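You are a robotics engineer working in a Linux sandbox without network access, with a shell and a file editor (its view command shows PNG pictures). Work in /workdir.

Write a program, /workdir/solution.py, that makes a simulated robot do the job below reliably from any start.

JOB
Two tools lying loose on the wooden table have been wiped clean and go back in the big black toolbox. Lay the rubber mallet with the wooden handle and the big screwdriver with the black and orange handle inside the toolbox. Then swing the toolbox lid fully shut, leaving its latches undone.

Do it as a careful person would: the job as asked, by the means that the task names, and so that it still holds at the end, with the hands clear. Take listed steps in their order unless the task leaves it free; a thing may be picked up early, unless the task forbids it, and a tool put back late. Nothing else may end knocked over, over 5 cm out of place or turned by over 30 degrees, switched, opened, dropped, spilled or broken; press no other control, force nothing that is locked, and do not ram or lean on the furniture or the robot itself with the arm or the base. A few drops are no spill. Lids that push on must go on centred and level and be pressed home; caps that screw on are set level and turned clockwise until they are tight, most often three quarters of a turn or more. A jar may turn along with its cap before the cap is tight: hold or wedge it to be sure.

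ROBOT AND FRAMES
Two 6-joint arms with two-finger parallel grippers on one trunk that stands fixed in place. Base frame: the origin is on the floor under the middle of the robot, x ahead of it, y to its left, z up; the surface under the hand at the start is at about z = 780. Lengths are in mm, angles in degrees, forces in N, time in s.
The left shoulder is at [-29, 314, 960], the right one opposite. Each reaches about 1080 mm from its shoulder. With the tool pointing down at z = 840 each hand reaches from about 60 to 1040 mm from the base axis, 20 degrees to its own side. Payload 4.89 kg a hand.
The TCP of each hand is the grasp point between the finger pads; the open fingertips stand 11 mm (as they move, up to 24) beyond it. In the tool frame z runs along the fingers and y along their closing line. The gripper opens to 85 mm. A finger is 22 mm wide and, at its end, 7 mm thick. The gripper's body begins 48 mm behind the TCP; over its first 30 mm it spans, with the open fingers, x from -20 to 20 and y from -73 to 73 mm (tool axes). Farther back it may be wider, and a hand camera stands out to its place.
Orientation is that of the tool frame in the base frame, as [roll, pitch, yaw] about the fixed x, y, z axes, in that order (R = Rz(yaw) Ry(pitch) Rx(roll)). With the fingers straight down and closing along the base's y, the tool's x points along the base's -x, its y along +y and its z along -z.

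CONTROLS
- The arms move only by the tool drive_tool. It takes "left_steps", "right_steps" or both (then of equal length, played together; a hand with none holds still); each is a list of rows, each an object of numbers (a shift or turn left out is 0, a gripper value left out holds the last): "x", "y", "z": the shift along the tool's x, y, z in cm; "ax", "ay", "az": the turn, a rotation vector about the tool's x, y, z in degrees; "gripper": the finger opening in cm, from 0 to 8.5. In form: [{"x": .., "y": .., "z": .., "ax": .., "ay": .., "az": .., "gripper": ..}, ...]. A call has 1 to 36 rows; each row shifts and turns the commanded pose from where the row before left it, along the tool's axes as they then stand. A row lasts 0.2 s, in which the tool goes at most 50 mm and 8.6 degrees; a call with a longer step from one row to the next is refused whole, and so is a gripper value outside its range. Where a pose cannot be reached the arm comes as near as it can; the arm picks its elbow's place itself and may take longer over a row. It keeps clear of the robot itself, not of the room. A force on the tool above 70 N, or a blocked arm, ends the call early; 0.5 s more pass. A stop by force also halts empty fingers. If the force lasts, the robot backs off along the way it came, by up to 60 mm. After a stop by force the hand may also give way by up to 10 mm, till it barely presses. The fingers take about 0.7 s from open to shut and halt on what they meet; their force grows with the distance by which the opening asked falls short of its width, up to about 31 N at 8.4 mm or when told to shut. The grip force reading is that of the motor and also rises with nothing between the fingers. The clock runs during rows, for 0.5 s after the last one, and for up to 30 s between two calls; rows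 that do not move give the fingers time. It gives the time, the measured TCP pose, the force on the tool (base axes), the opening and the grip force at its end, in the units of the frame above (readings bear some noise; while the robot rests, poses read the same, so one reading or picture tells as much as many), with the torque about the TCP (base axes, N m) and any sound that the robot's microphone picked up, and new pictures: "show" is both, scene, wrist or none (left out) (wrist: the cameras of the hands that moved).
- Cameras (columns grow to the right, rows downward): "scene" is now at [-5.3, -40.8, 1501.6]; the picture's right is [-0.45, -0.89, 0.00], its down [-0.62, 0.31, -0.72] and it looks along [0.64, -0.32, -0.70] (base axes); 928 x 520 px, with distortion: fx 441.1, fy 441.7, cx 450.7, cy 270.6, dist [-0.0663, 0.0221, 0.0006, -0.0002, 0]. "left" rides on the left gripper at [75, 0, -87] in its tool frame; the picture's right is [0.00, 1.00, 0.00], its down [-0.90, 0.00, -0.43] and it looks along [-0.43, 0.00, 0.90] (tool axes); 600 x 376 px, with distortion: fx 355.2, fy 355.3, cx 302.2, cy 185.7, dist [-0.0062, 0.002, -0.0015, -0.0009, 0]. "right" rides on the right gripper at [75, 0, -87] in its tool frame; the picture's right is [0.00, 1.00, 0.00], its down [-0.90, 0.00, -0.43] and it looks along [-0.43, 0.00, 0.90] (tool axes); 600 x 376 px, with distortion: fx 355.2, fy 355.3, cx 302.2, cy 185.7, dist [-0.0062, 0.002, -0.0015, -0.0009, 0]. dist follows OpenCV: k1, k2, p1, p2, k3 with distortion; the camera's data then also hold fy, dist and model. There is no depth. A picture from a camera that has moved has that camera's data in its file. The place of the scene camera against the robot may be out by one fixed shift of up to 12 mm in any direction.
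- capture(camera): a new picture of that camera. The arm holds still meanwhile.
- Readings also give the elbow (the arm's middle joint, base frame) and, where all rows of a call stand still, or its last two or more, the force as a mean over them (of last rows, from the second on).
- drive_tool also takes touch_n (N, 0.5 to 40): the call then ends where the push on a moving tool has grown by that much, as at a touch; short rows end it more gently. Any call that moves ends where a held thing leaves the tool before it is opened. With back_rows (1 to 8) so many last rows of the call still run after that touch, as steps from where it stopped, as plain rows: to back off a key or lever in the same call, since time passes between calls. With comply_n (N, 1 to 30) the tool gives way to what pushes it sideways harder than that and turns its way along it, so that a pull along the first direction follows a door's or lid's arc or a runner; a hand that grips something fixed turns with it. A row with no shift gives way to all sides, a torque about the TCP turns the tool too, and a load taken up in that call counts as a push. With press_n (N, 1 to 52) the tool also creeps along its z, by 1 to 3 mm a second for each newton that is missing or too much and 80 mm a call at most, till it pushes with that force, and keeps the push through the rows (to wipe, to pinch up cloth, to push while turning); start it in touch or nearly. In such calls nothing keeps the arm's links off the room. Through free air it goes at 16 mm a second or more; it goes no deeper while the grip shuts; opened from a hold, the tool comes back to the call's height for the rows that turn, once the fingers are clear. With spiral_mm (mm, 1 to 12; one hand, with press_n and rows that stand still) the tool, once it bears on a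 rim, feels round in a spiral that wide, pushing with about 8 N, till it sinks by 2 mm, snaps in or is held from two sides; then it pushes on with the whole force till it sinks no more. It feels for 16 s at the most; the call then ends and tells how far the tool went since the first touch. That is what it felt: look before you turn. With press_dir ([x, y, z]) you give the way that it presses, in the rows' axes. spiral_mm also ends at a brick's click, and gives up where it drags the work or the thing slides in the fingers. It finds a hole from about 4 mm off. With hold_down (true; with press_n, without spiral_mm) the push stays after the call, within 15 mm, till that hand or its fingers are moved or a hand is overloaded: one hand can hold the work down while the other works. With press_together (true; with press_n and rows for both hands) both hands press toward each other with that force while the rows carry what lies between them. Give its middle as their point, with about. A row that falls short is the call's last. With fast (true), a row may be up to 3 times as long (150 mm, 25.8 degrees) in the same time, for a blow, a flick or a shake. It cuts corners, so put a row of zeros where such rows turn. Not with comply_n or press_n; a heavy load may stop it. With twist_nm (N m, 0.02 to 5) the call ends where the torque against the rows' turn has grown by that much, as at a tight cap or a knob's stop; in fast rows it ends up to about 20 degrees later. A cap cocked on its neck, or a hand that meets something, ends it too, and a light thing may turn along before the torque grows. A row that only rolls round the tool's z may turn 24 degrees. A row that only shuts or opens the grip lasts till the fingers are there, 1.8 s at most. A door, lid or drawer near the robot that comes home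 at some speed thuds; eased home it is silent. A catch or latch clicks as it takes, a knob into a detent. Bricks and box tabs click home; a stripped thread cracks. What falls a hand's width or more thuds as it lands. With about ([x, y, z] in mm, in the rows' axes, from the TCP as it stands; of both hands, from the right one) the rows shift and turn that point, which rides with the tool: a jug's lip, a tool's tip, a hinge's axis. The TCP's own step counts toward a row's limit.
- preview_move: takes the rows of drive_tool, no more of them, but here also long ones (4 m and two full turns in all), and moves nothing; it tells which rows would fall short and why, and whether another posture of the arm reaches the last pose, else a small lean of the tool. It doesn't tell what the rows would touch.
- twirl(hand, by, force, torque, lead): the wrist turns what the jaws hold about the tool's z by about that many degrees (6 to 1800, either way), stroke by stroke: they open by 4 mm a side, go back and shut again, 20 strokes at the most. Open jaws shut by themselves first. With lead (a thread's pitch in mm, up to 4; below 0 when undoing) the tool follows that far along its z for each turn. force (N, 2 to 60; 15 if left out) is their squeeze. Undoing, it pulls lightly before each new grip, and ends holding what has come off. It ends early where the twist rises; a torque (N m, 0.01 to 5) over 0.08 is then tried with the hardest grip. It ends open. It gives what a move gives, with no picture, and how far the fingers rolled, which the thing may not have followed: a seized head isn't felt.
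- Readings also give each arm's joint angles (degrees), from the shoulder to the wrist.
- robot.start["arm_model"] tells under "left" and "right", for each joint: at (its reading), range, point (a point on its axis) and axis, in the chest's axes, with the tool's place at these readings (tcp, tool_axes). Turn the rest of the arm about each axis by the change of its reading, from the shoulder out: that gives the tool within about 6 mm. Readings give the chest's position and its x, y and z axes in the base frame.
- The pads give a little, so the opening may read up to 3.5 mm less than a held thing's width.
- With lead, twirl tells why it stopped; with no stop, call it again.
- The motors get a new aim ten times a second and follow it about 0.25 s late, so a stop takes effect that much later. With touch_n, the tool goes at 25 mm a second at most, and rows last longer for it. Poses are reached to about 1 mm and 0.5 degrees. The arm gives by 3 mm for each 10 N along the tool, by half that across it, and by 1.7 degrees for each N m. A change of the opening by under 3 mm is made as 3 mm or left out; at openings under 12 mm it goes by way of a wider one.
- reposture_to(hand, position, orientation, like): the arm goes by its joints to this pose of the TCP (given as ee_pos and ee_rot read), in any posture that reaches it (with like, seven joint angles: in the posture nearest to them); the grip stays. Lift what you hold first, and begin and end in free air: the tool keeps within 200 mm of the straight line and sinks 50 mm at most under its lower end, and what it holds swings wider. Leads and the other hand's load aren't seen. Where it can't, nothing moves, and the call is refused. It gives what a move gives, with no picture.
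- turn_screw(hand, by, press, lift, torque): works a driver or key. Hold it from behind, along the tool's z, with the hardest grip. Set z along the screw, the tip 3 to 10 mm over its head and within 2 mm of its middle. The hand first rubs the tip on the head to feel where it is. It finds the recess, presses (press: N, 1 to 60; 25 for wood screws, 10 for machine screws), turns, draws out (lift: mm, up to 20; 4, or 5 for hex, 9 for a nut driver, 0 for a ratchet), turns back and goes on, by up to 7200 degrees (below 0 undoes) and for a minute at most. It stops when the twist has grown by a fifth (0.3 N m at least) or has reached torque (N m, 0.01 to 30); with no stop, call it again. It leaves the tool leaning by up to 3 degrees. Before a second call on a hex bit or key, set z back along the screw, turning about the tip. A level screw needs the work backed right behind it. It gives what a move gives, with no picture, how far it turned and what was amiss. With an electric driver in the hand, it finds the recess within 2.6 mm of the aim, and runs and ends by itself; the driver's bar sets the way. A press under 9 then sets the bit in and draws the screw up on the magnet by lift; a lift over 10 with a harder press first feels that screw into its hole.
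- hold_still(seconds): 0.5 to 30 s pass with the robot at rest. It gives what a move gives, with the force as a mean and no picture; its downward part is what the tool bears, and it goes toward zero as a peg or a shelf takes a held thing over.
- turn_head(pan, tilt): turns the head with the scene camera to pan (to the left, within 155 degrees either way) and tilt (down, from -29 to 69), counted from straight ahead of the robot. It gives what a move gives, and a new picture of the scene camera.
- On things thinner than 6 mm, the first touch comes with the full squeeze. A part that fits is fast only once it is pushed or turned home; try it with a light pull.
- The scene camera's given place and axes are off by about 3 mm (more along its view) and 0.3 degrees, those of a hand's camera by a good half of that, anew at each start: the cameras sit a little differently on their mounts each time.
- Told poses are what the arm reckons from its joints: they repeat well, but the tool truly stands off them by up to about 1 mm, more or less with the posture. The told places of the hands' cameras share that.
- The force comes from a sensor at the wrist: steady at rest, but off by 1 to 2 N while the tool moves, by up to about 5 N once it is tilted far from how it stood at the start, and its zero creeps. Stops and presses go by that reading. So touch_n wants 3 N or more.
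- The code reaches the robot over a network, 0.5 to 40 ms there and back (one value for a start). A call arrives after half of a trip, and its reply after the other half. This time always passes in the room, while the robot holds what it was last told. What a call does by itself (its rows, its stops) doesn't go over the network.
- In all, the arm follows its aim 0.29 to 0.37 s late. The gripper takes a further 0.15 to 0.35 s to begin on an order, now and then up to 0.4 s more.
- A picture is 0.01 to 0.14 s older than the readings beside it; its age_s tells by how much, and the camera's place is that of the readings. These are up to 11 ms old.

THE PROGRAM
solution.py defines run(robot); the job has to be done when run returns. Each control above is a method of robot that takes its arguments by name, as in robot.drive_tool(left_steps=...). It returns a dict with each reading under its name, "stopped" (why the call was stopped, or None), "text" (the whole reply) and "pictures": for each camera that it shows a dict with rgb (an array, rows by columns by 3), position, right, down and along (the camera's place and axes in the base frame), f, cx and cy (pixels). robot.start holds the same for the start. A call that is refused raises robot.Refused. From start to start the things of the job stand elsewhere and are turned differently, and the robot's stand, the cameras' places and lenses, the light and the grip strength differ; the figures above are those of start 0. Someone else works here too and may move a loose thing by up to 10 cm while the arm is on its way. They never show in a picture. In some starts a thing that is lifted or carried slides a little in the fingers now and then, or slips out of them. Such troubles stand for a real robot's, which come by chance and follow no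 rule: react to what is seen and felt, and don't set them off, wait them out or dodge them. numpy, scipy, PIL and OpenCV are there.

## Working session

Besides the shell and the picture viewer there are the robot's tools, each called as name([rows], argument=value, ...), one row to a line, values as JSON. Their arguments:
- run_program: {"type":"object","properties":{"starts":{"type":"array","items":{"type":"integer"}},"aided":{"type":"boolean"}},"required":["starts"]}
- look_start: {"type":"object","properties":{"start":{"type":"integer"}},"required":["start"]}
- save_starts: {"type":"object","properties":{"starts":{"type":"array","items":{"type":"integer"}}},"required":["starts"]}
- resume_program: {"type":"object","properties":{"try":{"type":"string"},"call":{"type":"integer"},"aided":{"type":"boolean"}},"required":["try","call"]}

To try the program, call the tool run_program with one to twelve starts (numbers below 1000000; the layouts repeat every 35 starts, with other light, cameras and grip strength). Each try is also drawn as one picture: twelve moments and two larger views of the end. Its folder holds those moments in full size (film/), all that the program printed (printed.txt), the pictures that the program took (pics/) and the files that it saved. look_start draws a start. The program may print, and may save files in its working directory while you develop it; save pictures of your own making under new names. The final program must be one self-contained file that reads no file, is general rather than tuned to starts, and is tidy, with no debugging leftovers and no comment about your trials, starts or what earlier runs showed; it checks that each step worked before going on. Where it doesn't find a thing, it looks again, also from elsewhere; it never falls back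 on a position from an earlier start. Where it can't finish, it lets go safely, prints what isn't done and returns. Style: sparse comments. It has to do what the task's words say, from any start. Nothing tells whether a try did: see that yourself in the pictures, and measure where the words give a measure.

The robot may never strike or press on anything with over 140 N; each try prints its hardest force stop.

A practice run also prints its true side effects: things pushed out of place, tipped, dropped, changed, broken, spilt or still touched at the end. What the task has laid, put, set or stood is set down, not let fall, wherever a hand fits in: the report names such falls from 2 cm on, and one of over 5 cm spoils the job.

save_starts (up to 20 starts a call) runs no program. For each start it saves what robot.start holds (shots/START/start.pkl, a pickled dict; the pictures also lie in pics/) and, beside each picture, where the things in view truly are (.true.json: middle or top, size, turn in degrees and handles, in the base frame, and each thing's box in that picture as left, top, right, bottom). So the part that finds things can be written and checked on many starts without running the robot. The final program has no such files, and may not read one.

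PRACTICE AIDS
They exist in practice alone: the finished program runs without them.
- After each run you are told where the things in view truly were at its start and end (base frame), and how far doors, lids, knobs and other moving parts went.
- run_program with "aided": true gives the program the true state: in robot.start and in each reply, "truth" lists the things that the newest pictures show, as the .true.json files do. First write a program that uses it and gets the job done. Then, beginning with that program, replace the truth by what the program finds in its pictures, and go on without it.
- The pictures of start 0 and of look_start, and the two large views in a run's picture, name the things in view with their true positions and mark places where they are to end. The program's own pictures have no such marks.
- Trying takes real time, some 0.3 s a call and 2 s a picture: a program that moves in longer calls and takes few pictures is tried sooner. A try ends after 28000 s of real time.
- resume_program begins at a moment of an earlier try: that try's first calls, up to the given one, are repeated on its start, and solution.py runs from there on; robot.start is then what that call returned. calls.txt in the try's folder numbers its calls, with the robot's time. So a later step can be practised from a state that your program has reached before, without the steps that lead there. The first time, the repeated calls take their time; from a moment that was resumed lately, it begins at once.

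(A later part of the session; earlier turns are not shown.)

```bash
cd /workdir && cat dev/p3_vision.py
```

```text
class View:
    """A picture as log brightness, yellowness and redness, looked up by points in the room."""

    def __init__(self, picture, own_balls):
        self.picture = picture
        self.position = np.array(picture["position"], np.float32)
        self.axes = np.array([picture[k] for k in ("right", "down", "along")], np.float32)
        rgb = cv2.GaussianBlur(picture["rgb"].astype(np.float32), (0, 0), 0.9)
        r, g, b = np.moveaxis(np.log(rgb + 10), -1, 0)
        self.features = np.dstack([(r + g + b) / 3, r - b, r - g])
        hidden = np.zeros(r.shape, np.uint8)
        globe = unit(np.array([d for d in itertools.product((-1, 0, 1), repeat=3) if any(d)], float))
        for ball in own_balls:
            pixels = np.stack(self.project(ball[:3] + 1.15 * ball[3] * globe), -1)
            if (pixels > -5000).all():
                cv2.fillConvexPoly(hidden, cv2.convexHull(pixels.astype(np.int32)), 1)
        self.features[hidden > 0] = np.nan

    def project(self, points):
        c = self.picture
        k1, k2, p1, p2, k3 = map(float, c["dist"])
        x, y, z = np.moveaxis((np.asarray(points, np.float32) - self.position) @ self.axes.T, -1, 0)
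        ahead = z > 5
        z = np.maximum(z, 5)
        x, y = x / z, y / z
        rr = np.minimum(x * x + y * y, 4)
        gain = 1 + rr * (k1 + rr * (k2 + rr * k3))
        x, y = np.clip(x, -4, 4), np.clip(y, -4, 4)
        u = c["cx"] + c["f"] * (x * gain + 2 * p1 * x * y + p2 * (rr + 2 * x * x))
        v = c["cy"] + c["fy"] * (y * gain + 2 * p2 * x * y + p1 * (rr + 2 * y * y))
        return np.where(ahead, u, -9999).astype(np.float32), np.where(ahead, v, -9999).astype(np.float32)

    def sample(self, points):
        """Features at a 2-D array of points; nan where the picture does not show them."""
        return cv2.remap(self.features, *self.project(points), cv2.INTER_LINEAR,
                         borderMode=cv2.BORDER_CONSTANT, borderValue=(np.nan,) * 3)


# An edge of a model runs a radius away from its points, as the camera sees it, give or take its slack.
# Of its contrasts, which weight the features just inside minus those just outside, the best one counts.
Edge = namedtuple("Edge", "points outward depth contrasts radius slack", defaults=(0.0, 0.0))
WOOD = [(1.6, 2.0, 0)]
BLACK = [(-1.6, -2.0, 0)]
ORANGE = [(0, 0, 3.0)]
STEEL = [(2.0, -3.0, 0), (-1.2, -3.0, 0)]
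LIGHTER = [(3.0, 0, 0)]
DARKER = [(-2.0, 0, 0)]
GREYER = [(0, -4.0, 0)]


def edge(start, end, count, outward, *rest):
    return Edge(np.linspace(start, end, count), outward, *rest)


def both_sides(start, end, count, *rest):
    return [edge(np.multiply(start, (1, side, 1)), np.multiply(end, (1, side, 1)), count, side * Y, *rest)
            for side in (-1, 1)]


def mallet_side(side):
    handle = [edge((-145, 4 * side, 12), (-50, 3.5 * side, 18), 6, side * Y, 12, WOOD, 11),
              edge((-30, 3 * side, 20), (65, 3 * side, 26), 6, side * Y, 12, WOOD, 10.5)]
    head = [*[edge((127.5, 20 * side, 30), (127.5, 38 * side, 30), 3, way, 20, BLACK, 29.5) for way in (-X, X)],
            edge((118, 26 * side, 30), (137, 26 * side, 30), 3, side * Y, 40, BLACK, 28, 6)]
    return handle, head


# The parts of each tool, all of which have to show.
PARTS = {
    MALLET.name: [*mallet_side(-1), *mallet_side(1),
                  [edge((-150, -5, 12), (-150, 5, 12), 3, -X, 30, WOOD, 11, 4)],
                  [edge((127.5, -7, 30), (127.5, 7, 30), 3, -X, 20, BLACK, 30)]],
    SCREWDRIVER.name: [[edge((-105, -4, 17), (-105, 4, 17), 3, -X, 6, ORANGE, 15.5),
                        edge((-106, -6, 31), (-106, 6, 31), 3, X, 5, ORANGE),
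                        *both_sides((-112, 0, 17), (-108, 0, 17), 2, 6, ORANGE, 14)],
                       [edge((s, -8, z), (s, 8, z), 4, way * X, 8, ORANGE)
                        for s, z, way in ((-79, 30, 1), (-56, 28, -1), (-39, 24, 1))],
                       [*both_sides((6, 0, 10.5), (54, 0, 8), 5, 3.5, STEEL, 3.5),
                        *both_sides((66, 0, 7), (114, 0, 4.5), 5, 3.5, STEEL, 3.5)]]}
TOOL_EDGES = {name: sum(parts, []) for name, parts in PARTS.items()}
HANDLE_COLOUR = {MALLET.name: np.float32(WOOD[0]), SCREWDRIVER.name: np.float32(ORANGE[0])}

BOX_INSIDE = [*both_sides((-280, 115, FLOOR), (40, 115, FLOOR), 16, 30, LIGHTER),
              *[edge((-295, 129 * side, RIM), (200, 129 * side, RIM), 20, -side * Y, 4, LIGHTER) for side in (-1, 1)],
              *[edge((-325.5, 94 * side, RIM), (-325.5, 108 * side, RIM), 4, X, 4, LIGHTER) for side in (-1, 1)],
              *[edge((-335.5, 8 * side, RIM), (-335.5, 110 * side, RIM), 8, -X, 5, GREYER) for side in (-1, 1)]]
BOX_FOOT = [edge((-318, -100, TABLE), (-318, 100, TABLE), 10, -X, 30, BLACK),
            edge((-314, -116, TABLE + 20), (-322, -128, RIM - 25), 6, -Y, 30, BLACK)]


def lid_edges(angle, near_end_only=False):
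    def along(start, end, count, outward):
        return Edge(Toolbox.on_lid(np.linspace(start, end, count), angle), turn(X, angle) @ outward, 25, DARKER)

    near = [along((-318, 90, 69), (-318, 245, 69), 10, Z), along((-318, 274, 20), (-318, 266, 56), 4, Y)]
    if near_end_only:
        return near + [along((-334, 150, 1), (-334, 260, 1), 10, -Z)]
    return near + [along((-280, 283, 5), (300, 283, 5), 14, Y), along((334, 90, 1), (334, 260, 1), 6, X)]


def match(view, edges, places, gap, level=0.0, softness=1.0):
    """How well each edge fits at each place (x, y, yaw), from -1 to 1, and how much of it is in view."""
    counts = [len(e.points) for e in edges]
    points = np.concatenate([e.points for e in edges]).astype(np.float32)
    outward = np.repeat(np.float32([e.outward for e in edges]), counts, 0)
    reach = np.repeat(np.float32([(e.radius - min(e.slack + gap, e.depth), e.radius + e.slack + gap) for e in edges]),
                      counts, 0)
    fits, seen = [], []
    for chunk in np.array_split(np.asarray(places, float), len(places) // 3000 + 1):
        axes = turn(Z, chunk[:, 2:]).transpose(0, 2, 1).astype(np.float32)
        centres = points @ axes + np.float32(np.c_[chunk[:, :2], np.full(len(chunk), level)])[:, None]
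        sight, normals = unit(centres - view.position), outward @ axes
        normals = unit(normals - sight * (normals * sight).sum(-1, keepdims=True))
        steps = view.sample(centres + normals * reach[:, :1]) - view.sample(centres + normals * reach[:, 1:])
        scores = [np.tanh(np.max([step @ np.float32(w) for w in e.contrasts], 0) / softness)
                  for e, step in zip(edges, np.split(steps, np.cumsum(counts)[:-1], axis=1))]
        fits.append(np.stack([np.nan_to_num(score).mean(1) for score in scores], 1))
        seen.append(np.stack([np.isfinite(score).mean(1) for score in scores], 1))
    return np.concatenate(fits), np.concatenate(seen)


def grid(*axes):
    return np.stack(np.meshgrid(*axes, indexing="ij"), -1).reshape(-1, len(axes))


def refine(view, edges, place, gaps_mm, length, level=0.0):
    """Climbs to the best fit near the place, with ever narrower gaps across the edges."""
    offsets = grid(*[np.arange(-3, 4.0)] * 3)
    for gap in gaps_mm:
        places = place + offsets * 0.5 * gap * np.array([1, 1, np.degrees(2 / length)])
        score = match(view, edges, places, gap, level, softness=1.5)[0].mean(1)
        weight = np.exp((score - score.max()) / 0.008)
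        place = weight @ places / weight.sum()
    return place


def tool_quality(view, tool):
    """The geometric mean of how well the tool's parts fit; what is out of view counts for little."""
    fits = [match(view, part, [tool[1:4]], 4.0, tool.level) for part in PARTS[tool.kind.name]]
    return np.prod([max(fit.mean() + 0.25 * (1 - seen.mean()), 0) for fit, seen in fits]) ** (1 / len(fits))


def refine_tool(view, tool, gaps_mm=(8, 5, 3, 2)):
    length = tool.kind.outline[-1][1] - tool.kind.outline[0][0]
    x, y, yaw = refine(view, TOOL_EDGES[tool.kind.name], np.array(tool[1:4]), gaps_mm, length, tool.level)
    return tool._replace(x=x, y=y, yaw=wrap(yaw))


def sightings(view, kind, box):
    """Candidates (quality, tool), the best first, grown from spots in the colour of the tool's handle."""
    xs, ys = np.arange(120, 1350, 4.0), np.arange(-1150, 750, 4.0)
    plan = view.sample(grid(xs, ys, [TABLE + 22]).reshape(len(xs), len(ys), 3))
    colour = plan @ HANDLE_COLOUR[kind.name]
    known = np.isfinite(colour).astype(np.float32)

    def blurred(sigma):
        return cv2.GaussianBlur(np.nan_to_num(colour), (0, 0), sigma) / (cv2.GaussianBlur(known, (0, 0), sigma) + 1e-3)

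    spot = (blurred(2.0) - blurred(7.0)) * known
    rows, cols = np.nonzero((spot == cv2.dilate(spot, np.ones((13, 13)))) & (spot > 0.15))
    seeds = np.c_[xs[rows], ys[cols]][np.argsort(-spot[rows, cols])[:60]]
    start, end, _ = kind.outline[0]
    along, yaw = grid(np.arange(start + 9, end - 15, 12.0), np.arange(0, 360, 5.0)).T
    candidates = []
    for seed in seeds:
        level = FLOOR if box.covers([*seed, 0]) else TABLE
        places = np.c_[seed[0] - along * cos(yaw), seed[1] - along * sin(yaw), yaw]
        score = match(view, TOOL_EDGES[kind.name], places, 9.0, level)[0].mean(1)
        candidates.append((score.max(), Lying(kind, *places[score.argmax()], level)))
    tools = [refine_tool(view, tool) for _, tool in sorted(candidates, key=lambda c: -c[0])[:8]]
    return sorted(((tool_quality(view, tool), tool) for tool in tools), key=lambda c: -c[0])


def likeness(before, now, tool):
    """How well the colours on and round the tool's top agree between two pictures, up to 1."""
    kind = tool.kind
    skin = Lying(kind, 0, 0, 0, 0).footprint(6)
    within = kind.balls[:, 3] ** 2 - ((skin[:, None, :2] - kind.balls[:, :2]) ** 2).sum(-1)
    skin[:, 2] = kind.balls[within.argmax(1), 2] + np.sqrt(np.maximum(within.max(1), 0))
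    a, b = (view.sample(tool.to_base(skin)[None])[0] @ HANDLE_COLOUR[kind.name] for view in (before, now))
    shown = np.isfinite(a + b)
    return np.corrcoef(a[shown], b[shown])[0, 1] if shown.sum() > 20 else 0.0


def find_box(view):
    """The best (quality, box) in a picture of the whole table, by the dark outline of the open box."""
    edges = BOX_INSIDE[:2] + BOX_FOOT + lid_edges(LID_OPEN)
    places = grid(np.arange(650, 1300, 20.0), np.arange(-800, 400, 20.0), np.arange(-30, 31, 7.5))
    best = (-1.0, None)
    for i in np.argsort(-match(view, edges, places, 25.0)[0].mean(1))[:6]:
        place = refine(view, edges, places[i], (20, 12, 7), 600)
        quality = match(view, edges, [place], 10.0)[0].mean()
        if quality > best[0]:
            best = (quality, Toolbox(*place))
    return best


def refine_box(view, box):
    """(quality, box) from a picture taken above the box's near end."""
    places = box.place + grid(np.arange(-40, 41, 4.0), np.arange(-40, 41, 4.0), np.arange(-6, 6.1, 1))
    place = places[match(view, BOX_INSIDE, places, 6.0)[0].mean(1).argmax()]
    place = refine(view, BOX_INSIDE, place, (4, 3, 2), 600)
    return match(view, BOX_INSIDE, [place], 3.0)[0].mean(), Toolbox(*place, box.lid)


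def lid_angle(view, box):
    """(quality, angle) of the lid from a picture of its near end."""
    angles = np.arange(60, LID_OPEN + 6, 0.25)
    score = np.array([match(view, lid_edges(a, True), [box.place], 3.0, softness=2.0)[0].mean() for a in angles])
    weight = np.exp((score - score.max()) / 0.02)
    return score.max(), weight @ angles / weight.sum()


class Floor:
    """Which cells of the box's floor are taken by small things or cannot be seen."""
    CELL = 3.0

    def __init__(self, view, box):
        xs, ys = (np.arange(-half, half, self.CELL) for half in FLOOR_HALF - 6)
        self.corner = np.array([xs[0], ys[0]])
        plan = view.sample(box.to_base(grid(xs, ys, [FLOOR + 4])).reshape(len(xs), len(ys), 3))
        filled = np.where(np.isnan(plan), np.nanmedian(plan, (0, 1)), plan)
        odd = np.abs(plan - median_filter(filled, (13, 13, 1), mode="nearest")) / [0.25, 0.2, 0.2]
        self.taken = np.pad(~(odd.max(-1) < 1), 1, constant_values=True)

    def share_taken(self, local_points):
        cells = np.rint((local_points[..., :2] - self.corner) / self.CELL).astype(int) + 1
        rows, cols = np.moveaxis(np.clip(cells, 0, np.array(self.taken.shape) - 1), -1, 0)
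        return self.taken[rows, cols].mean(-1)
```

```bash
cd /workdir && cat dev/p4_motion.py dev/p5_plan.py
```

```text
class Body:
    """The robot with its last readings, and moves that keep clear of the box, the table and itself."""

    def __init__(self, robot):
        self.robot = robot
        self.readings = robot.start
        self.arms = {hand: Arm(hand, robot.start) for hand in ("left", "right")}
        self.box = None

    def pose(self, hand):
        angles = self.readings[hand + "_ee_rot"]
        return (np.array(self.readings[hand + "_ee_pos"], float),
                Rotation.from_euler("xyz", angles, degrees=True).as_matrix())

    def opening(self, hand):
        return self.readings[hand + "_gripper_width"]

    def balls(self, hand):
        p, R = self.pose(hand)
        _, inner, outer = self.arms[hand].solve(p[None], R[None])
        balls = np.r_[inner[0], outer[0], placed(hand_balls(self.opening(hand)), p[None], R[None])[0]]
        return balls[np.isfinite(balls).all(1)]

    def room(self, hand, poses, opening, load=None, avoid=None, headroom=None):
        """The smallest clearance along the poses beyond what each part needs; below 0 they are unfit."""
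        arm = self.arms[hand]
        at, length = interpolate(poses, 20, 6)
        P, R = at(np.linspace(0, length, int(length) + 2))
        joints, inner, outer = arm.solve(P, R)
        if not arm.within_limits(joints).all() or np.abs(np.diff(joints, axis=0)).max() > 30:
            return -np.inf
        tool = placed(hand_balls(opening), P, R)
        cargo = tool[:, :1] if load is None else placed(load, P, R)
        moving = np.concatenate([outer, tool, cargo], 1)
        others = np.r_[self.balls("left" if hand == "right" else "right"), HEAD_MAST]
        spare = [gaps(moving[:, 10:], inner) - 22, gaps(np.concatenate([inner[:, 7:], moving], 1), others[None]) - 25,
                 outer[..., 2] - outer[..., 3] - TABLE - 90, tool[:, :6, 2] - tool[:, :6, 3] - TABLE - 40]
        if self.box is not None:
            for balls, margin in ((outer, 16), (tool, 7), (cargo, 10)):
                spare.append(self.box.distance(balls[..., :3]) - balls[..., 3] - margin)
        if avoid is not None:
            spare.append(gaps(np.concatenate([tool, cargo], 1), avoid[None]) - 4)
        if headroom is not None:
            spare.append(moving[..., 2] - moving[..., 3] - TABLE - headroom)
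        return min(s.min() for s in spare)

    def route(self, hand, start, end, opening, load=None, vias=None, headroom=40):
        """Poses from start to end through free air, or None."""
        (p0, R0), (p1, R1) = start, end
        arm = self.arms[hand]
        swing = wrap(np.degrees(Rotation.from_matrix(R1 @ R0.T).as_euler("zyx")[0]))
        if vias is None:
            around = [arm.base * [1, 1, 0] + turn(Z, a) @ X * r + Z * z
                      for z in (1080, 1300) for r in (380, 480) for a in np.arange(-60, 61, 30)]
            around += [p + Z * height for p in (p0, p1) for height in (80, 160, 280)]
            vias = [(p0 + p1) / 2] + sorted(around, key=lambda v: np.linalg.norm(v - p0) + np.linalg.norm(v - p1))
        for via in vias:
            for total in (swing, swing - np.copysign(360, swing)):
                rest = Rotation.from_matrix((turn(Z, total) @ R0).T @ R1).as_rotvec()
                for stops in ([(p0, 0), (via, 0.5), (p1, 1)], [(p0, 0), (via, 1), (p1, 1)],
                              [(p0, 0), (via, 0), (via, 1), (p1, 1)], [(p0, 0), (via, 0), (p1, 1)]):
                    poses = [start]
                    for (a, f), (b, g) in zip(stops, stops[1:]):
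                        for t in (0.25, 0.5, 0.75, 1):
                            part = f + t * (g - f)
                            axes = turn(Z, total * part) @ R0 @ Rotation.from_rotvec(rest * part).as_matrix()
                            poses.append((a + t * (b - a), axes))
                    if self.room(hand, poses, opening, load, headroom=headroom) >= 0:
                        return poses[1:]
        return None

    def drive(self, hand, rows, **options):
        self.readings = self.robot.drive_tool(**{hand + "_steps": rows}, **options)
        return self.readings["stopped"]

    def follow(self, hand, poses, step=36.0, twist=7.0, **options):
        """Drives through the poses, easing in and out; returns why it was stopped, or None."""
        p, R = self.pose(hand)
        at, length = interpolate([(p, R)] + list(poses), step, twist)
        done = 0.0
        while done < length:
            part = min(length - done, 32.0)
            speeds = np.array([min(1, (i + 1) / 3, (count - i) / 3) for count in [int(np.ceil(part)) + 2]
                               for i in range(count)])
            rows = []
            for q, Q in zip(*at(done + part * np.cumsum(speeds) / speeds.sum())):
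                shift, spin = R.T @ (q - p) / 10, Rotation.from_matrix(R.T @ Q).as_rotvec(degrees=True)
                rows.append(dict(zip(("x", "y", "z", "ax", "ay", "az"), map(float, [*shift, *spin]))))
                p, R = q, Q
            stopped = self.drive(hand, rows, **options)
            if stopped:
                return stopped
            done += part + 1e-9
        return None

    def set_opening(self, hand, opening):
        self.drive(hand, [{"gripper": opening / 10}])

    def is_at(self, hand, pose, tolerance=5.0):
        p, R = self.pose(hand)
        return (np.linalg.norm(p - pose[0]) < tolerance
                and Rotation.from_matrix(R.T @ pose[1]).magnitude() < np.radians(3))

    def retrace(self, hand, poses):
        """Goes back to the first of the poses from wherever along them the hand has stopped."""
        p, R = self.pose(hand)
        misses = []
        for leg in zip(poses, poses[1:]):
            at, length = interpolate(leg, 5, 2)
            P, axes = at(np.linspace(0, length, int(length) + 2))
            misses.append((np.linalg.norm(P - p, axis=1) + 100 * np.linalg.norm(axes - R, axis=(1, 2))).min())
        return self.follow(hand, poses[int(np.argmin(misses))::-1], step=15)

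    def rise(self, hand):
        """Draws the hand up and out from between things, as far as there is room."""
        pose, opening = self.pose(hand), self.opening(hand)
        need = min(0, self.room(hand, [pose, pose], opening) - 3)
        for height in (200, 120, 70, CLEAR):
            way = [above(pose, CLEAR), above(pose, height)]
            if self.room(hand, [pose] + way, opening) >= need:
                return self.follow(hand, way, step=22)

    def travel(self, hand, pose, headroom=150):
        """Takes the empty hand to the pose; tells whether it got there."""
        if self.room(hand, [pose, pose], self.opening(hand)) < 0:
            return False
        for _ in range(3):
            if self.is_at(hand, pose, 3.0):
                break
            start = self.pose(hand)
            lowest = min(start[0][2], pose[0][2]) - TABLE - 35
            poses = self.route(hand, start, pose, self.opening(hand), headroom=min(headroom, lowest))
            if poses is None and start[0][2] > RIM + 200:
                break
            if poses is None or self.follow(hand, poses, 45.0, 8.0):
                self.rise(hand)
        return self.is_at(hand, pose)


HEAD_MAST = rod((-70, 0, 900), (-50, 0, 1520), 8, 85)


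JAW, LET_GO = 56.0, 50.0
HOVER, OVER_RIM = 70.0, 205.0

Grasp = namedtuple("Grasp", "along flip lean roll")
Plan = namedtuple("Plan", "grasp pick carry place goal")


def hand_at(tool, grasp):
    """The hand's pose round the tool's handle, with the fingertips just off what it lies on."""
    kind = tool.kind
    axes = pointing_down(tool.yaw + grasp.flip, grasp.lean * cos(grasp.flip), grasp.roll)
    corner = 11 * abs(axes[2, 0]) + (JAW / 2 + 5) * abs(axes[2, 1])
    bite = min(kind.bite, (kind.axis_height - 2.5 - corner) / -axes[2, 2])
    return tool.to_base([grasp.along, 0, kind.axis_height]) + axes[:, 2] * (bite - fingertip(kind.width)), axes


def grasps(tool):
    """The ways to take the tool with a sure bite, the plainest first."""
    def cost(g):
        twist = abs(wrap(tool.yaw + g.flip - 180)) / 15
        return abs(g.lean) + 1.5 * abs(g.roll) + twist + abs(g.along - kind.grips[0]) + 25 * (kind is MALLET and g.flip > 0)

    def bite(g):
        p, R = hand_at(tool, g)
        return (p - tool.to_base([g.along, 0, kind.axis_height])) @ R[:, 2] + fingertip(kind.width)

    kind = tool.kind
    options = itertools.product(kind.grips, (0, 180), kind.leans, (0, 6, -6, 11, -11, 18, -18))
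    return sorted((g for g in map(Grasp._make, options) if bite(g) > 6), key=cost)


def free_places(kind, box, floor, others):
    """(cost, place) wherever the tool can lie lengthwise on the box's floor."""
    places = []
    outlines = [Lying(kind, 0, 0, 0, 0).footprint(margin) for margin in (6, 18)]
    for x, y, yaw in grid(np.arange(-180, 181, 10.0), np.arange(-72, 73, 8.0), (0, 180)):
        goal = Lying(kind, *box.to_base([x, y, 0])[:2], box.yaw + yaw, FLOOR)
        under, around = (floor.share_taken(box.to_local(goal.to_base(outline))) for outline in outlines)
        gap = 15 if others is None else min(15, gaps(goal.balls[None], others[None])[0])
        if under < 0.03 and gap > 3:
            places.append((3000 * under + 300 * around - 2 * gap + abs(y - kind.lane) + 0.05 * x, goal))
    return places


class Planner:
    """Finds a grasp on a tool that also suits a free place in the box, and the way between them."""

    def __init__(self, body, tool, goals, others):
        self.body, self.tool, self.goals, self.others = body, tool, goals, others
        self.placings = {}

    def plans(self):
        for grasp in grasps(self.tool):
            pick = hand_at(self.tool, grasp)
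            if self.body.room(HAND, [above(pick, HOVER), above(pick, CLEAR), pick], JAW, avoid=self.others) < 0:
                continue
            balls = self.tool.balls
            load = np.c_[(balls[:, :3] - pick[0]) @ pick[1], balls[:, 3]]
            key = grasp._replace(roll=0) if self.tool.kind.round_handle else grasp
            if key not in self.placings:
                self.placings[key] = self.placing(key, load)
            if self.placings[key]:
                place, goal = self.placings[key]
                carry = self.carry(pick, place, load)
                if carry:
                    yield Plan(grasp, pick, carry, place, goal)

    def placing(self, grasp, load):
        def cost(entry):
            return entry[0] + abs(wrap(entry[1].yaw + grasp.flip - 180)) / 12

        for _, goal in sorted(self.goals, key=cost)[:150]:
            for roll in (0, 8, -8, 14, -14) if self.tool.kind.round_handle else (grasp.roll,):
                place = hand_at(goal, grasp._replace(roll=roll))
                way = [above(place, OVER_RIM), above(place, CLEAR), place]
                if self.body.room(HAND, way, LET_GO, load, self.others) >= 0:
                    return place, goal
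        return None

    def carry(self, pick, place, load):
        """Poses from the pick to just above the place, entering the box over its near end."""
        body, box, width = self.body, self.body.box, self.tool.kind.width
        last = above(place, CLEAR)
        if body.room(HAND, [above(pick, CLEAR), last], width, load, self.others) >= 0:
            return [above(pick, CLEAR), last]
        need = min(0, body.room(HAND, [pick, pick], width, load) - 1)
        end = above(place, OVER_RIM)
        vias = [box.to_base([x, y, 0]) + Z * end[0][2] for x in (-450, -500, -550) for y in (30, 100, 170, -40)]
        lifts = (OVER_RIM,) if self.tool.level == FLOOR else (110, 60, 20)
        for back, lift in itertools.product((0, 70, 140), lifts):
            p, R = above(pick, lift)
            drawn = p - back * box.axes[:, 0]
            way = [above(pick, min(lift, CLEAR)), (p, R), (drawn, R), (drawn + Z * max(0, 110 - lift), R)]
            if body.room(HAND, [pick] + way, width, load) >= need:
                route = body.route(HAND, way[-1], end, width, load, vias, headroom=70)
                if route:
                    return way + route + [last]
        return None
```

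```bash
cd /workdir && cat dev/p6_job.py dev/trace.py
```

```text
TOOLS = (MALLET, SCREWDRIVER)
REST = {HAND: (np.array([290.0, -400, 1345]), pointing_down()), IDLE_HAND: (np.array([330.0, 450, 1300]), pointing_down())}
LOOKOUTS = [(300, -120), (320, -720), (330, 150), (560, -130), (520, -850)]
HEAD_TURNS = [(-25, 47), (5, 52), (-55, 52), (35, 45)]


def astride(box, angle, depth, slack=6.0):
    """The open hand with the near end of the lid between its fingers, the lower one slack away from it."""
    rim = box.to_base(box.on_lid([-RIM_HALF[0], 230, 0], angle))
    z = box.axes @ turn(Y, 22) @ X
    x = unit(np.cross(z, box.axes @ turn(X, angle) @ Z))
    y = np.cross(z, x)
    return rim - (OPEN / 2 - slack) * y + (depth - fingertip(OPEN)) * z, np.stack([x, y, z], 1)


def look_poses(tool):
    """Poses from which the hand camera sees the whole tool from close by."""
    headings = sorted(tool.yaw + np.array([0, 180]), key=lambda h: abs(wrap(h - 180)))
    if tool.kind is MALLET:
        headings = [tool.yaw, tool.yaw + 180]
    for height, pitch in ((245, 0), (320, 0), (245, 20), (245, -20), (420, 0)):
        for heading in [*headings, tool.yaw + 90, tool.yaw - 90]:
            ahead = turn(Z, heading) @ X * (100 - 6 * pitch + 0.4 * (height - 245))
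            yield np.array([tool.x, tool.y, TABLE + height]) + ahead, pointing_down(heading, pitch)


class Job:
    def __init__(self, robot):
        self.robot, self.body = robot, Body(robot)
        self.last_seen = {}
        self.floor = self.close_up = None
        self.stowed, self.lid_shut = set(), False

    def view(self, camera=HAND):
        own_balls = np.r_[self.body.balls(HAND), self.body.balls(IDLE_HAND)]
        return View(self.robot.capture(camera=camera)["pictures"][camera], own_balls)

    def head_view(self, pan, tilt):
        self.robot.turn_head(pan=pan, tilt=tilt)
        return self.view("scene")

    def open_hand(self):
        if self.body.opening(HAND) < OPEN - 3:
            self.body.set_opening(HAND, OPEN)

    def stand_back(self):
        headroom = 150 if self.body.box else 430
        for hand in (IDLE_HAND, HAND, IDLE_HAND):
            self.body.travel(hand, REST[hand], headroom)
        self.open_hand()

    def over_box(self):
        """A picture from above the box's near end, or None if the hand cannot get there."""
        box = self.body.box
        if self.body.travel(HAND, (box.to_base([-330, 0, RIM + 300]), pointing_down(180 + box.yaw))):
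            self.open_hand()
            return self.view()
        return None

    def measure_box(self):
        """Updates the box's place; returns the picture, or None if it shows no open box."""
        view = self.over_box()
        if view is None:
            return None
        quality, box = refine_box(view, self.body.box)
        if quality < 0.7:
            return None
        self.body.box, self.floor = box, self.floor or Floor(view, box)
        return view

    def find_box(self):
        """Finds the box from afar and measures it; returns the pictures taken from afar."""
        for pan, tilt in HEAD_TURNS:
            self.stand_back()
            views = [self.head_view(pan, tilt), self.view()]
            quality, box = find_box(views[0])
            if quality > 0.35:
                self.body.box = box
                if self.measure_box():
                    return views
        raise GiveUp("the open toolbox was not found")

    def look_in_box(self):
        view = self.measure_box()
        if view is None:
            self.find_box()
            view = self.view()
        return view

    def surveys(self):
        """Fresh pictures of the table, from one place after another."""
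        self.stand_back()
        yield [self.view(), self.head_view(*HEAD_TURNS[0])]
        yield [self.look_in_box()]
        for x, y in LOOKOUTS:
            if self.body.travel(HAND, (np.array([x, y, TABLE + 480]), pointing_down())):
                yield [self.view(), self.view("scene")]
        self.stand_back()
        for pan, tilt in HEAD_TURNS[1:]:
            yield [self.head_view(pan, tilt)]

    def guesses(self, views, kind):
        found = [s for view in views for s in sightings(view, kind, self.body.box) if s[0] > 0.5]
        return [tool for _, tool in sorted(found, key=lambda s: -s[0])]

    def inspect(self, tool):
        """The tool as a close look at the place shows it, or None."""
        for _ in range(3):
            if not any(self.body.travel(HAND, pose) for pose in look_poses(tool)):
                return None
            self.open_hand()
            self.close_up = self.view()
            quality, found = (sightings(self.close_up, tool.kind, self.body.box) or [(0, None)])[0]
            if quality < 0.42:
                return None
            if quality > 0.56 and found.shift_from(tool) < 45:
                return found
            tool = found
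        return None

    def locate(self, kind):
        hint = self.last_seen.pop(kind.name, None)
        tool = hint and self.inspect(hint)
        tried, surveys = [], self.surveys()
        while tool is None:
            views = next(surveys, None)
            if views is None:
                raise GiveUp(f"the {kind.name} was not found")
            for guess in self.guesses(views, kind):
                if tool is None and all(guess.shift_from(other) > 45 for other in tried):
                    tried.append(guess)
                    tool = self.inspect(guess)
        self.last_seen[kind.name] = tool
        return tool

    def take(self, tool, pose, watch):
        """Closes the fingers round the tool, unless it has gone from its place or something is in the way."""
        def in_place(least):
            return not watch or likeness(self.close_up, self.view(), tool) > least

        body = self.body
        body.set_opening(HAND, JAW)
        if not body.travel(HAND, above(pose, HOVER)) or not in_place(0.8):
            return False
        body.follow(HAND, [above(pose, CLEAR), pose], step=5, touch_n=8)
        if body.is_at(HAND, pose, 7) and in_place(0.55):
            body.set_opening(HAND, 0)
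            if self.holds(tool.kind):
                return True
            body.set_opening(HAND, JAW)
        body.rise(HAND)
        return False

    def holds(self, kind):
        return abs(self.body.opening(HAND) - kind.width) < 8 and self.body.readings[HAND + "_grasp_force"] > 6

    def lower(self, kind, pose):
        """Lowers the held tool until it bears; tells whether the hand got down to the pose."""
        body = self.body
        body.follow(HAND, [above(pose, -10)], step=4, touch_n=8)
        p, R = body.pose(HAND)
        if self.holds(kind) and p[2] > pose[0][2] + 5:
            # A tool that has sagged in the fingers rests on one end, and is pressed level.
            body.drive(HAND, [{}] * 12, press_n=14, press_dir=[float(v) for v in -R[2]])
        return body.pose(HAND)[0][2] < pose[0][2] + kind.bite + 6

    def bring(self, kind, plan):
        """Carries the held tool to its place and lets go; if the way is blocked, puts it back where it lay."""
        body = self.body
        legs = ((plan.carry[:1], 15), (plan.carry[1:-1], 32), (plan.carry[-1:], 18))
        arrived = not any(body.follow(HAND, poses, step) or not self.holds(kind) for poses, step in legs if poses)
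        laid = arrived and self.lower(kind, plan.place)
        if laid:
            self.last_seen[kind.name] = plan.goal
        elif self.holds(kind):
            if not body.retrace(HAND, plan.carry):
                self.lower(kind, plan.pick)
            elif self.holds(kind):
                raise Stuck(f"the way is blocked with the {kind.name} in hand")
        else:
            print(f"The {kind.name} slipped out of the fingers.")
            del self.last_seen[kind.name]
        body.set_opening(HAND, LET_GO)
        body.rise(HAND)
        return laid

    def lies_in_box(self, view, kind):
        inside = [tool for tool in self.guesses([view], kind) if self.body.box.covers(tool.balls[:, :3])]
        if inside:
            self.last_seen[kind.name] = inside[0]
        return bool(inside)

    def choose_plan(self, tool, failed):
        others = [other.balls for name, other in self.last_seen.items() if name != tool.kind.name]
        others = np.concatenate(others) if others else None
        plans = Planner(self.body, tool, free_places(tool.kind, self.body.box, self.floor, others), others).plans()
        plan = next(plans, None)
        if plan and failed.count(plan.grasp) > 1:
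            plan = next((p for p in plans if all(p.grasp[:3] != grasp[:3] for grasp in failed)), plan)
        return plan

    def stow(self, kind):
        laid = kind.name in self.stowed
        self.stowed.discard(kind.name)
        before, failed = None, []
        for _ in range(8):
            tool = self.locate(kind)
            if before is None or tool.shift_from(before) > 6:
                failed = []
            inside = self.body.box.covers(tool.balls[:, :3])
            plan = None if inside and (laid or len(failed) > 2) else self.choose_plan(tool, failed)
            if plan is None:
                if inside:
                    break
                raise GiveUp(f"the {kind.name} lies where the hand cannot take it")
            laid = self.take(tool, plan.pick, watch=not failed) and self.bring(kind, plan)
            if laid and self.lies_in_box(self.look_in_box(), kind):
                break
            before, failed = tool, failed + [plan.grasp]
        else:
            raise GiveUp(f"the {kind.name} could not be laid down")
        self.stowed.add(kind.name)

    def swing_lid(self, force):
        """Leads the lid down between the fingers and draws them out just short of shut."""
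        body, box = self.body, self.body.box
        if not body.travel(HAND, astride(box, box.lid, -110)):
            return
        quality, angle = lid_angle(self.view(), box)
        if quality < 0.3:
            return
        box.lid = angle
        way_in = [astride(box, angle, depth) for depth in (-110, -25, 40)]
        arc = [astride(box, a, np.interp(a, [8, 70], [15, 40]), np.interp(a, [8, 70], [0, 6]))
               for a in np.linspace(angle, 8, 27)]
        if (body.follow(HAND, way_in[:2]) or body.follow(HAND, way_in[2:], step=5, touch_n=6)
                or body.follow(HAND, arc, step=5, touch_n=force)):
            body.retrace(HAND, way_in + arc)
            return
        body.follow(HAND, [astride(box, a, depth, 0) for a, depth in ((5, 12), (3.6, 8), (2.7, 3), (2.7, -10))], step=2)
        p, R = body.pose(HAND)
        body.follow(HAND, [(p - 30 * box.axes[:, 0] + 130 * Z, R)])

    def lid_is_home(self):
        """Feels the height of the lid's top, pressing it lightly where it stands proud."""
        body, box = self.body, self.body.box
        box.lid = 0.0
        top = box.to_base([-265, 55, RIM + LID_DEPTH + fingertip(20)]), pointing_down(180 + box.yaw)
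        body.set_opening(HAND, 20)
        home = False
        if body.travel(HAND, above(top, HOVER)):
            for force in (8, 25):
                if not home and body.follow(HAND, [above(top, -8)], step=4, touch_n=force):
                    home = abs(body.pose(HAND)[0][2] - top[0][2]) < 3.5
            body.rise(HAND)
        return home

    def shut_lid(self):
        for force in (20, 30, 40):
            self.swing_lid(force)
            if self.measure_box() is None:
                self.lid_shut = self.lid_is_home()
                return

    def work(self):
        views = self.find_box()
        for kind in TOOLS:
            for guess in self.guesses(views, kind)[:1]:
                self.last_seen[kind.name] = guess
        missing = TOOLS
        for _ in range(2):
            for kind in missing:
                try:
                    self.stow(kind)
                except GiveUp as trouble:
                    print(f"Trouble: {trouble}.")
            view = self.look_in_box()
            missing = [kind for kind in TOOLS if kind.name not in self.stowed or not self.lies_in_box(view, kind)]
            if not missing:
                break
        if len(self.stowed) == len(TOOLS):
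            self.shut_lid()

    def withdraw(self):
        """Sets down whatever the hand still holds and takes it clear."""
        body = self.body
        if any(self.holds(kind) for kind in TOOLS):
            p, R = body.pose(HAND)
            body.follow(HAND, [(p + Z * (TABLE + 25 - p[2]), R)], step=5, touch_n=8)
            body.set_opening(HAND, LET_GO)
            body.rise(HAND)
        self.stand_back()


def run(robot):
    job = Job(robot)
    for step in (job.work, job.withdraw):
        try:
            step()
        except (GiveUp, Stuck, robot.Refused) as trouble:
            print(f"Trouble: {trouble}.")
    undone = [f"the {kind.name} is not in the toolbox" for kind in TOOLS if kind.name not in job.stowed]
    undone += [] if job.lid_shut else ["the lid is not shut"]
    print("Not done: " + "; ".join(undone) + "." if undone else "Both tools lie in the toolbox and its lid is shut.")


# ---- dev tracing
import functools, pickle, time
def _log(*a):
    with open('log.txt','a') as f: print(*a,file=f)
def _fmt(v):
    if isinstance(v,Lying): return f'{v.kind.name}({v.x:.0f},{v.y:.0f},{v.yaw:.0f},{v.level:.0f})'
    if isinstance(v,Kind): return v.name
    if isinstance(v,Plan): return f'Plan({tuple(v.grasp)} goal {_fmt(v.goal)} place {v.place[0].round()} h{heading_of(v.place[1]):.0f} n{len(v.carry)})'
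    if isinstance(v,Toolbox): return f'box{v.place.round(1)}'
    if isinstance(v,View): return 'view'
    if isinstance(v,(float,np.floating)): return f'{v:.2f}'
    if isinstance(v,np.ndarray): return str(v.round()) if v.size<5 else '.'
    if isinstance(v,(list,tuple)): return '['+' '.join(_fmt(a) for a in v[:3])+']'
    if isinstance(v,(Job,Body)): return ''
    return str(v)[:60]
_D=[0]
def _wrap(f):
    @functools.wraps(f)
    def g(*a,**k):
        _log('  '*_D[0]+f.__name__,*map(_fmt,a)) if f.__qualname__.startswith('Job') else None
        _D[0]+=1; t0=time.process_time()
        try: r=f(*a,**k)
        finally: _D[0]-=1
        _log('  '*_D[0]+f.__name__,'->',_fmt(r),'(%.1fs)'%(time.process_time()-t0)); return r
    return g
for _n in 'find_box inspect locate take lower bring lies_in_box choose_plan stow swing_lid lid_is_home'.split(): setattr(Job,_n,_wrap(getattr(Job,_n)))
for _n in 'likeness refine_box lid_angle sightings find_box'.split(): globals()[_n]=_wrap(globals()[_n])
_drive=Body.drive
def _d(self,h,rows,**o):
    r=_drive(self,h,rows,**o); L=self.readings
    _log('  '*_D[0]+f'. {h[0]} n{len(rows)} t{L["time_s"]}',L[h+'_ee_pos'],L[h+'_ee_rot'],'F',L[h+'_ft_force'],'w',L[h+'_gripper_width'],L[h+'_grasp_force'],*o.items(),('STOP '+r[:110]) if r else '',*[l for l in L['text'].split('\n') if 'heard' in l.lower()])
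    return r
Body.drive=_d
_view=Job.view; _N=[0]
def _v(self,*a):
    v=_view(self,*a); _N[0]+=1; _log('  '*_D[0]+f'pic {_N[0]}',*a)
    pickle.dump((v.picture,{},[]),open(f'p{_N[0]:02d}.pkl','wb')); return v
Job.view=_v
```

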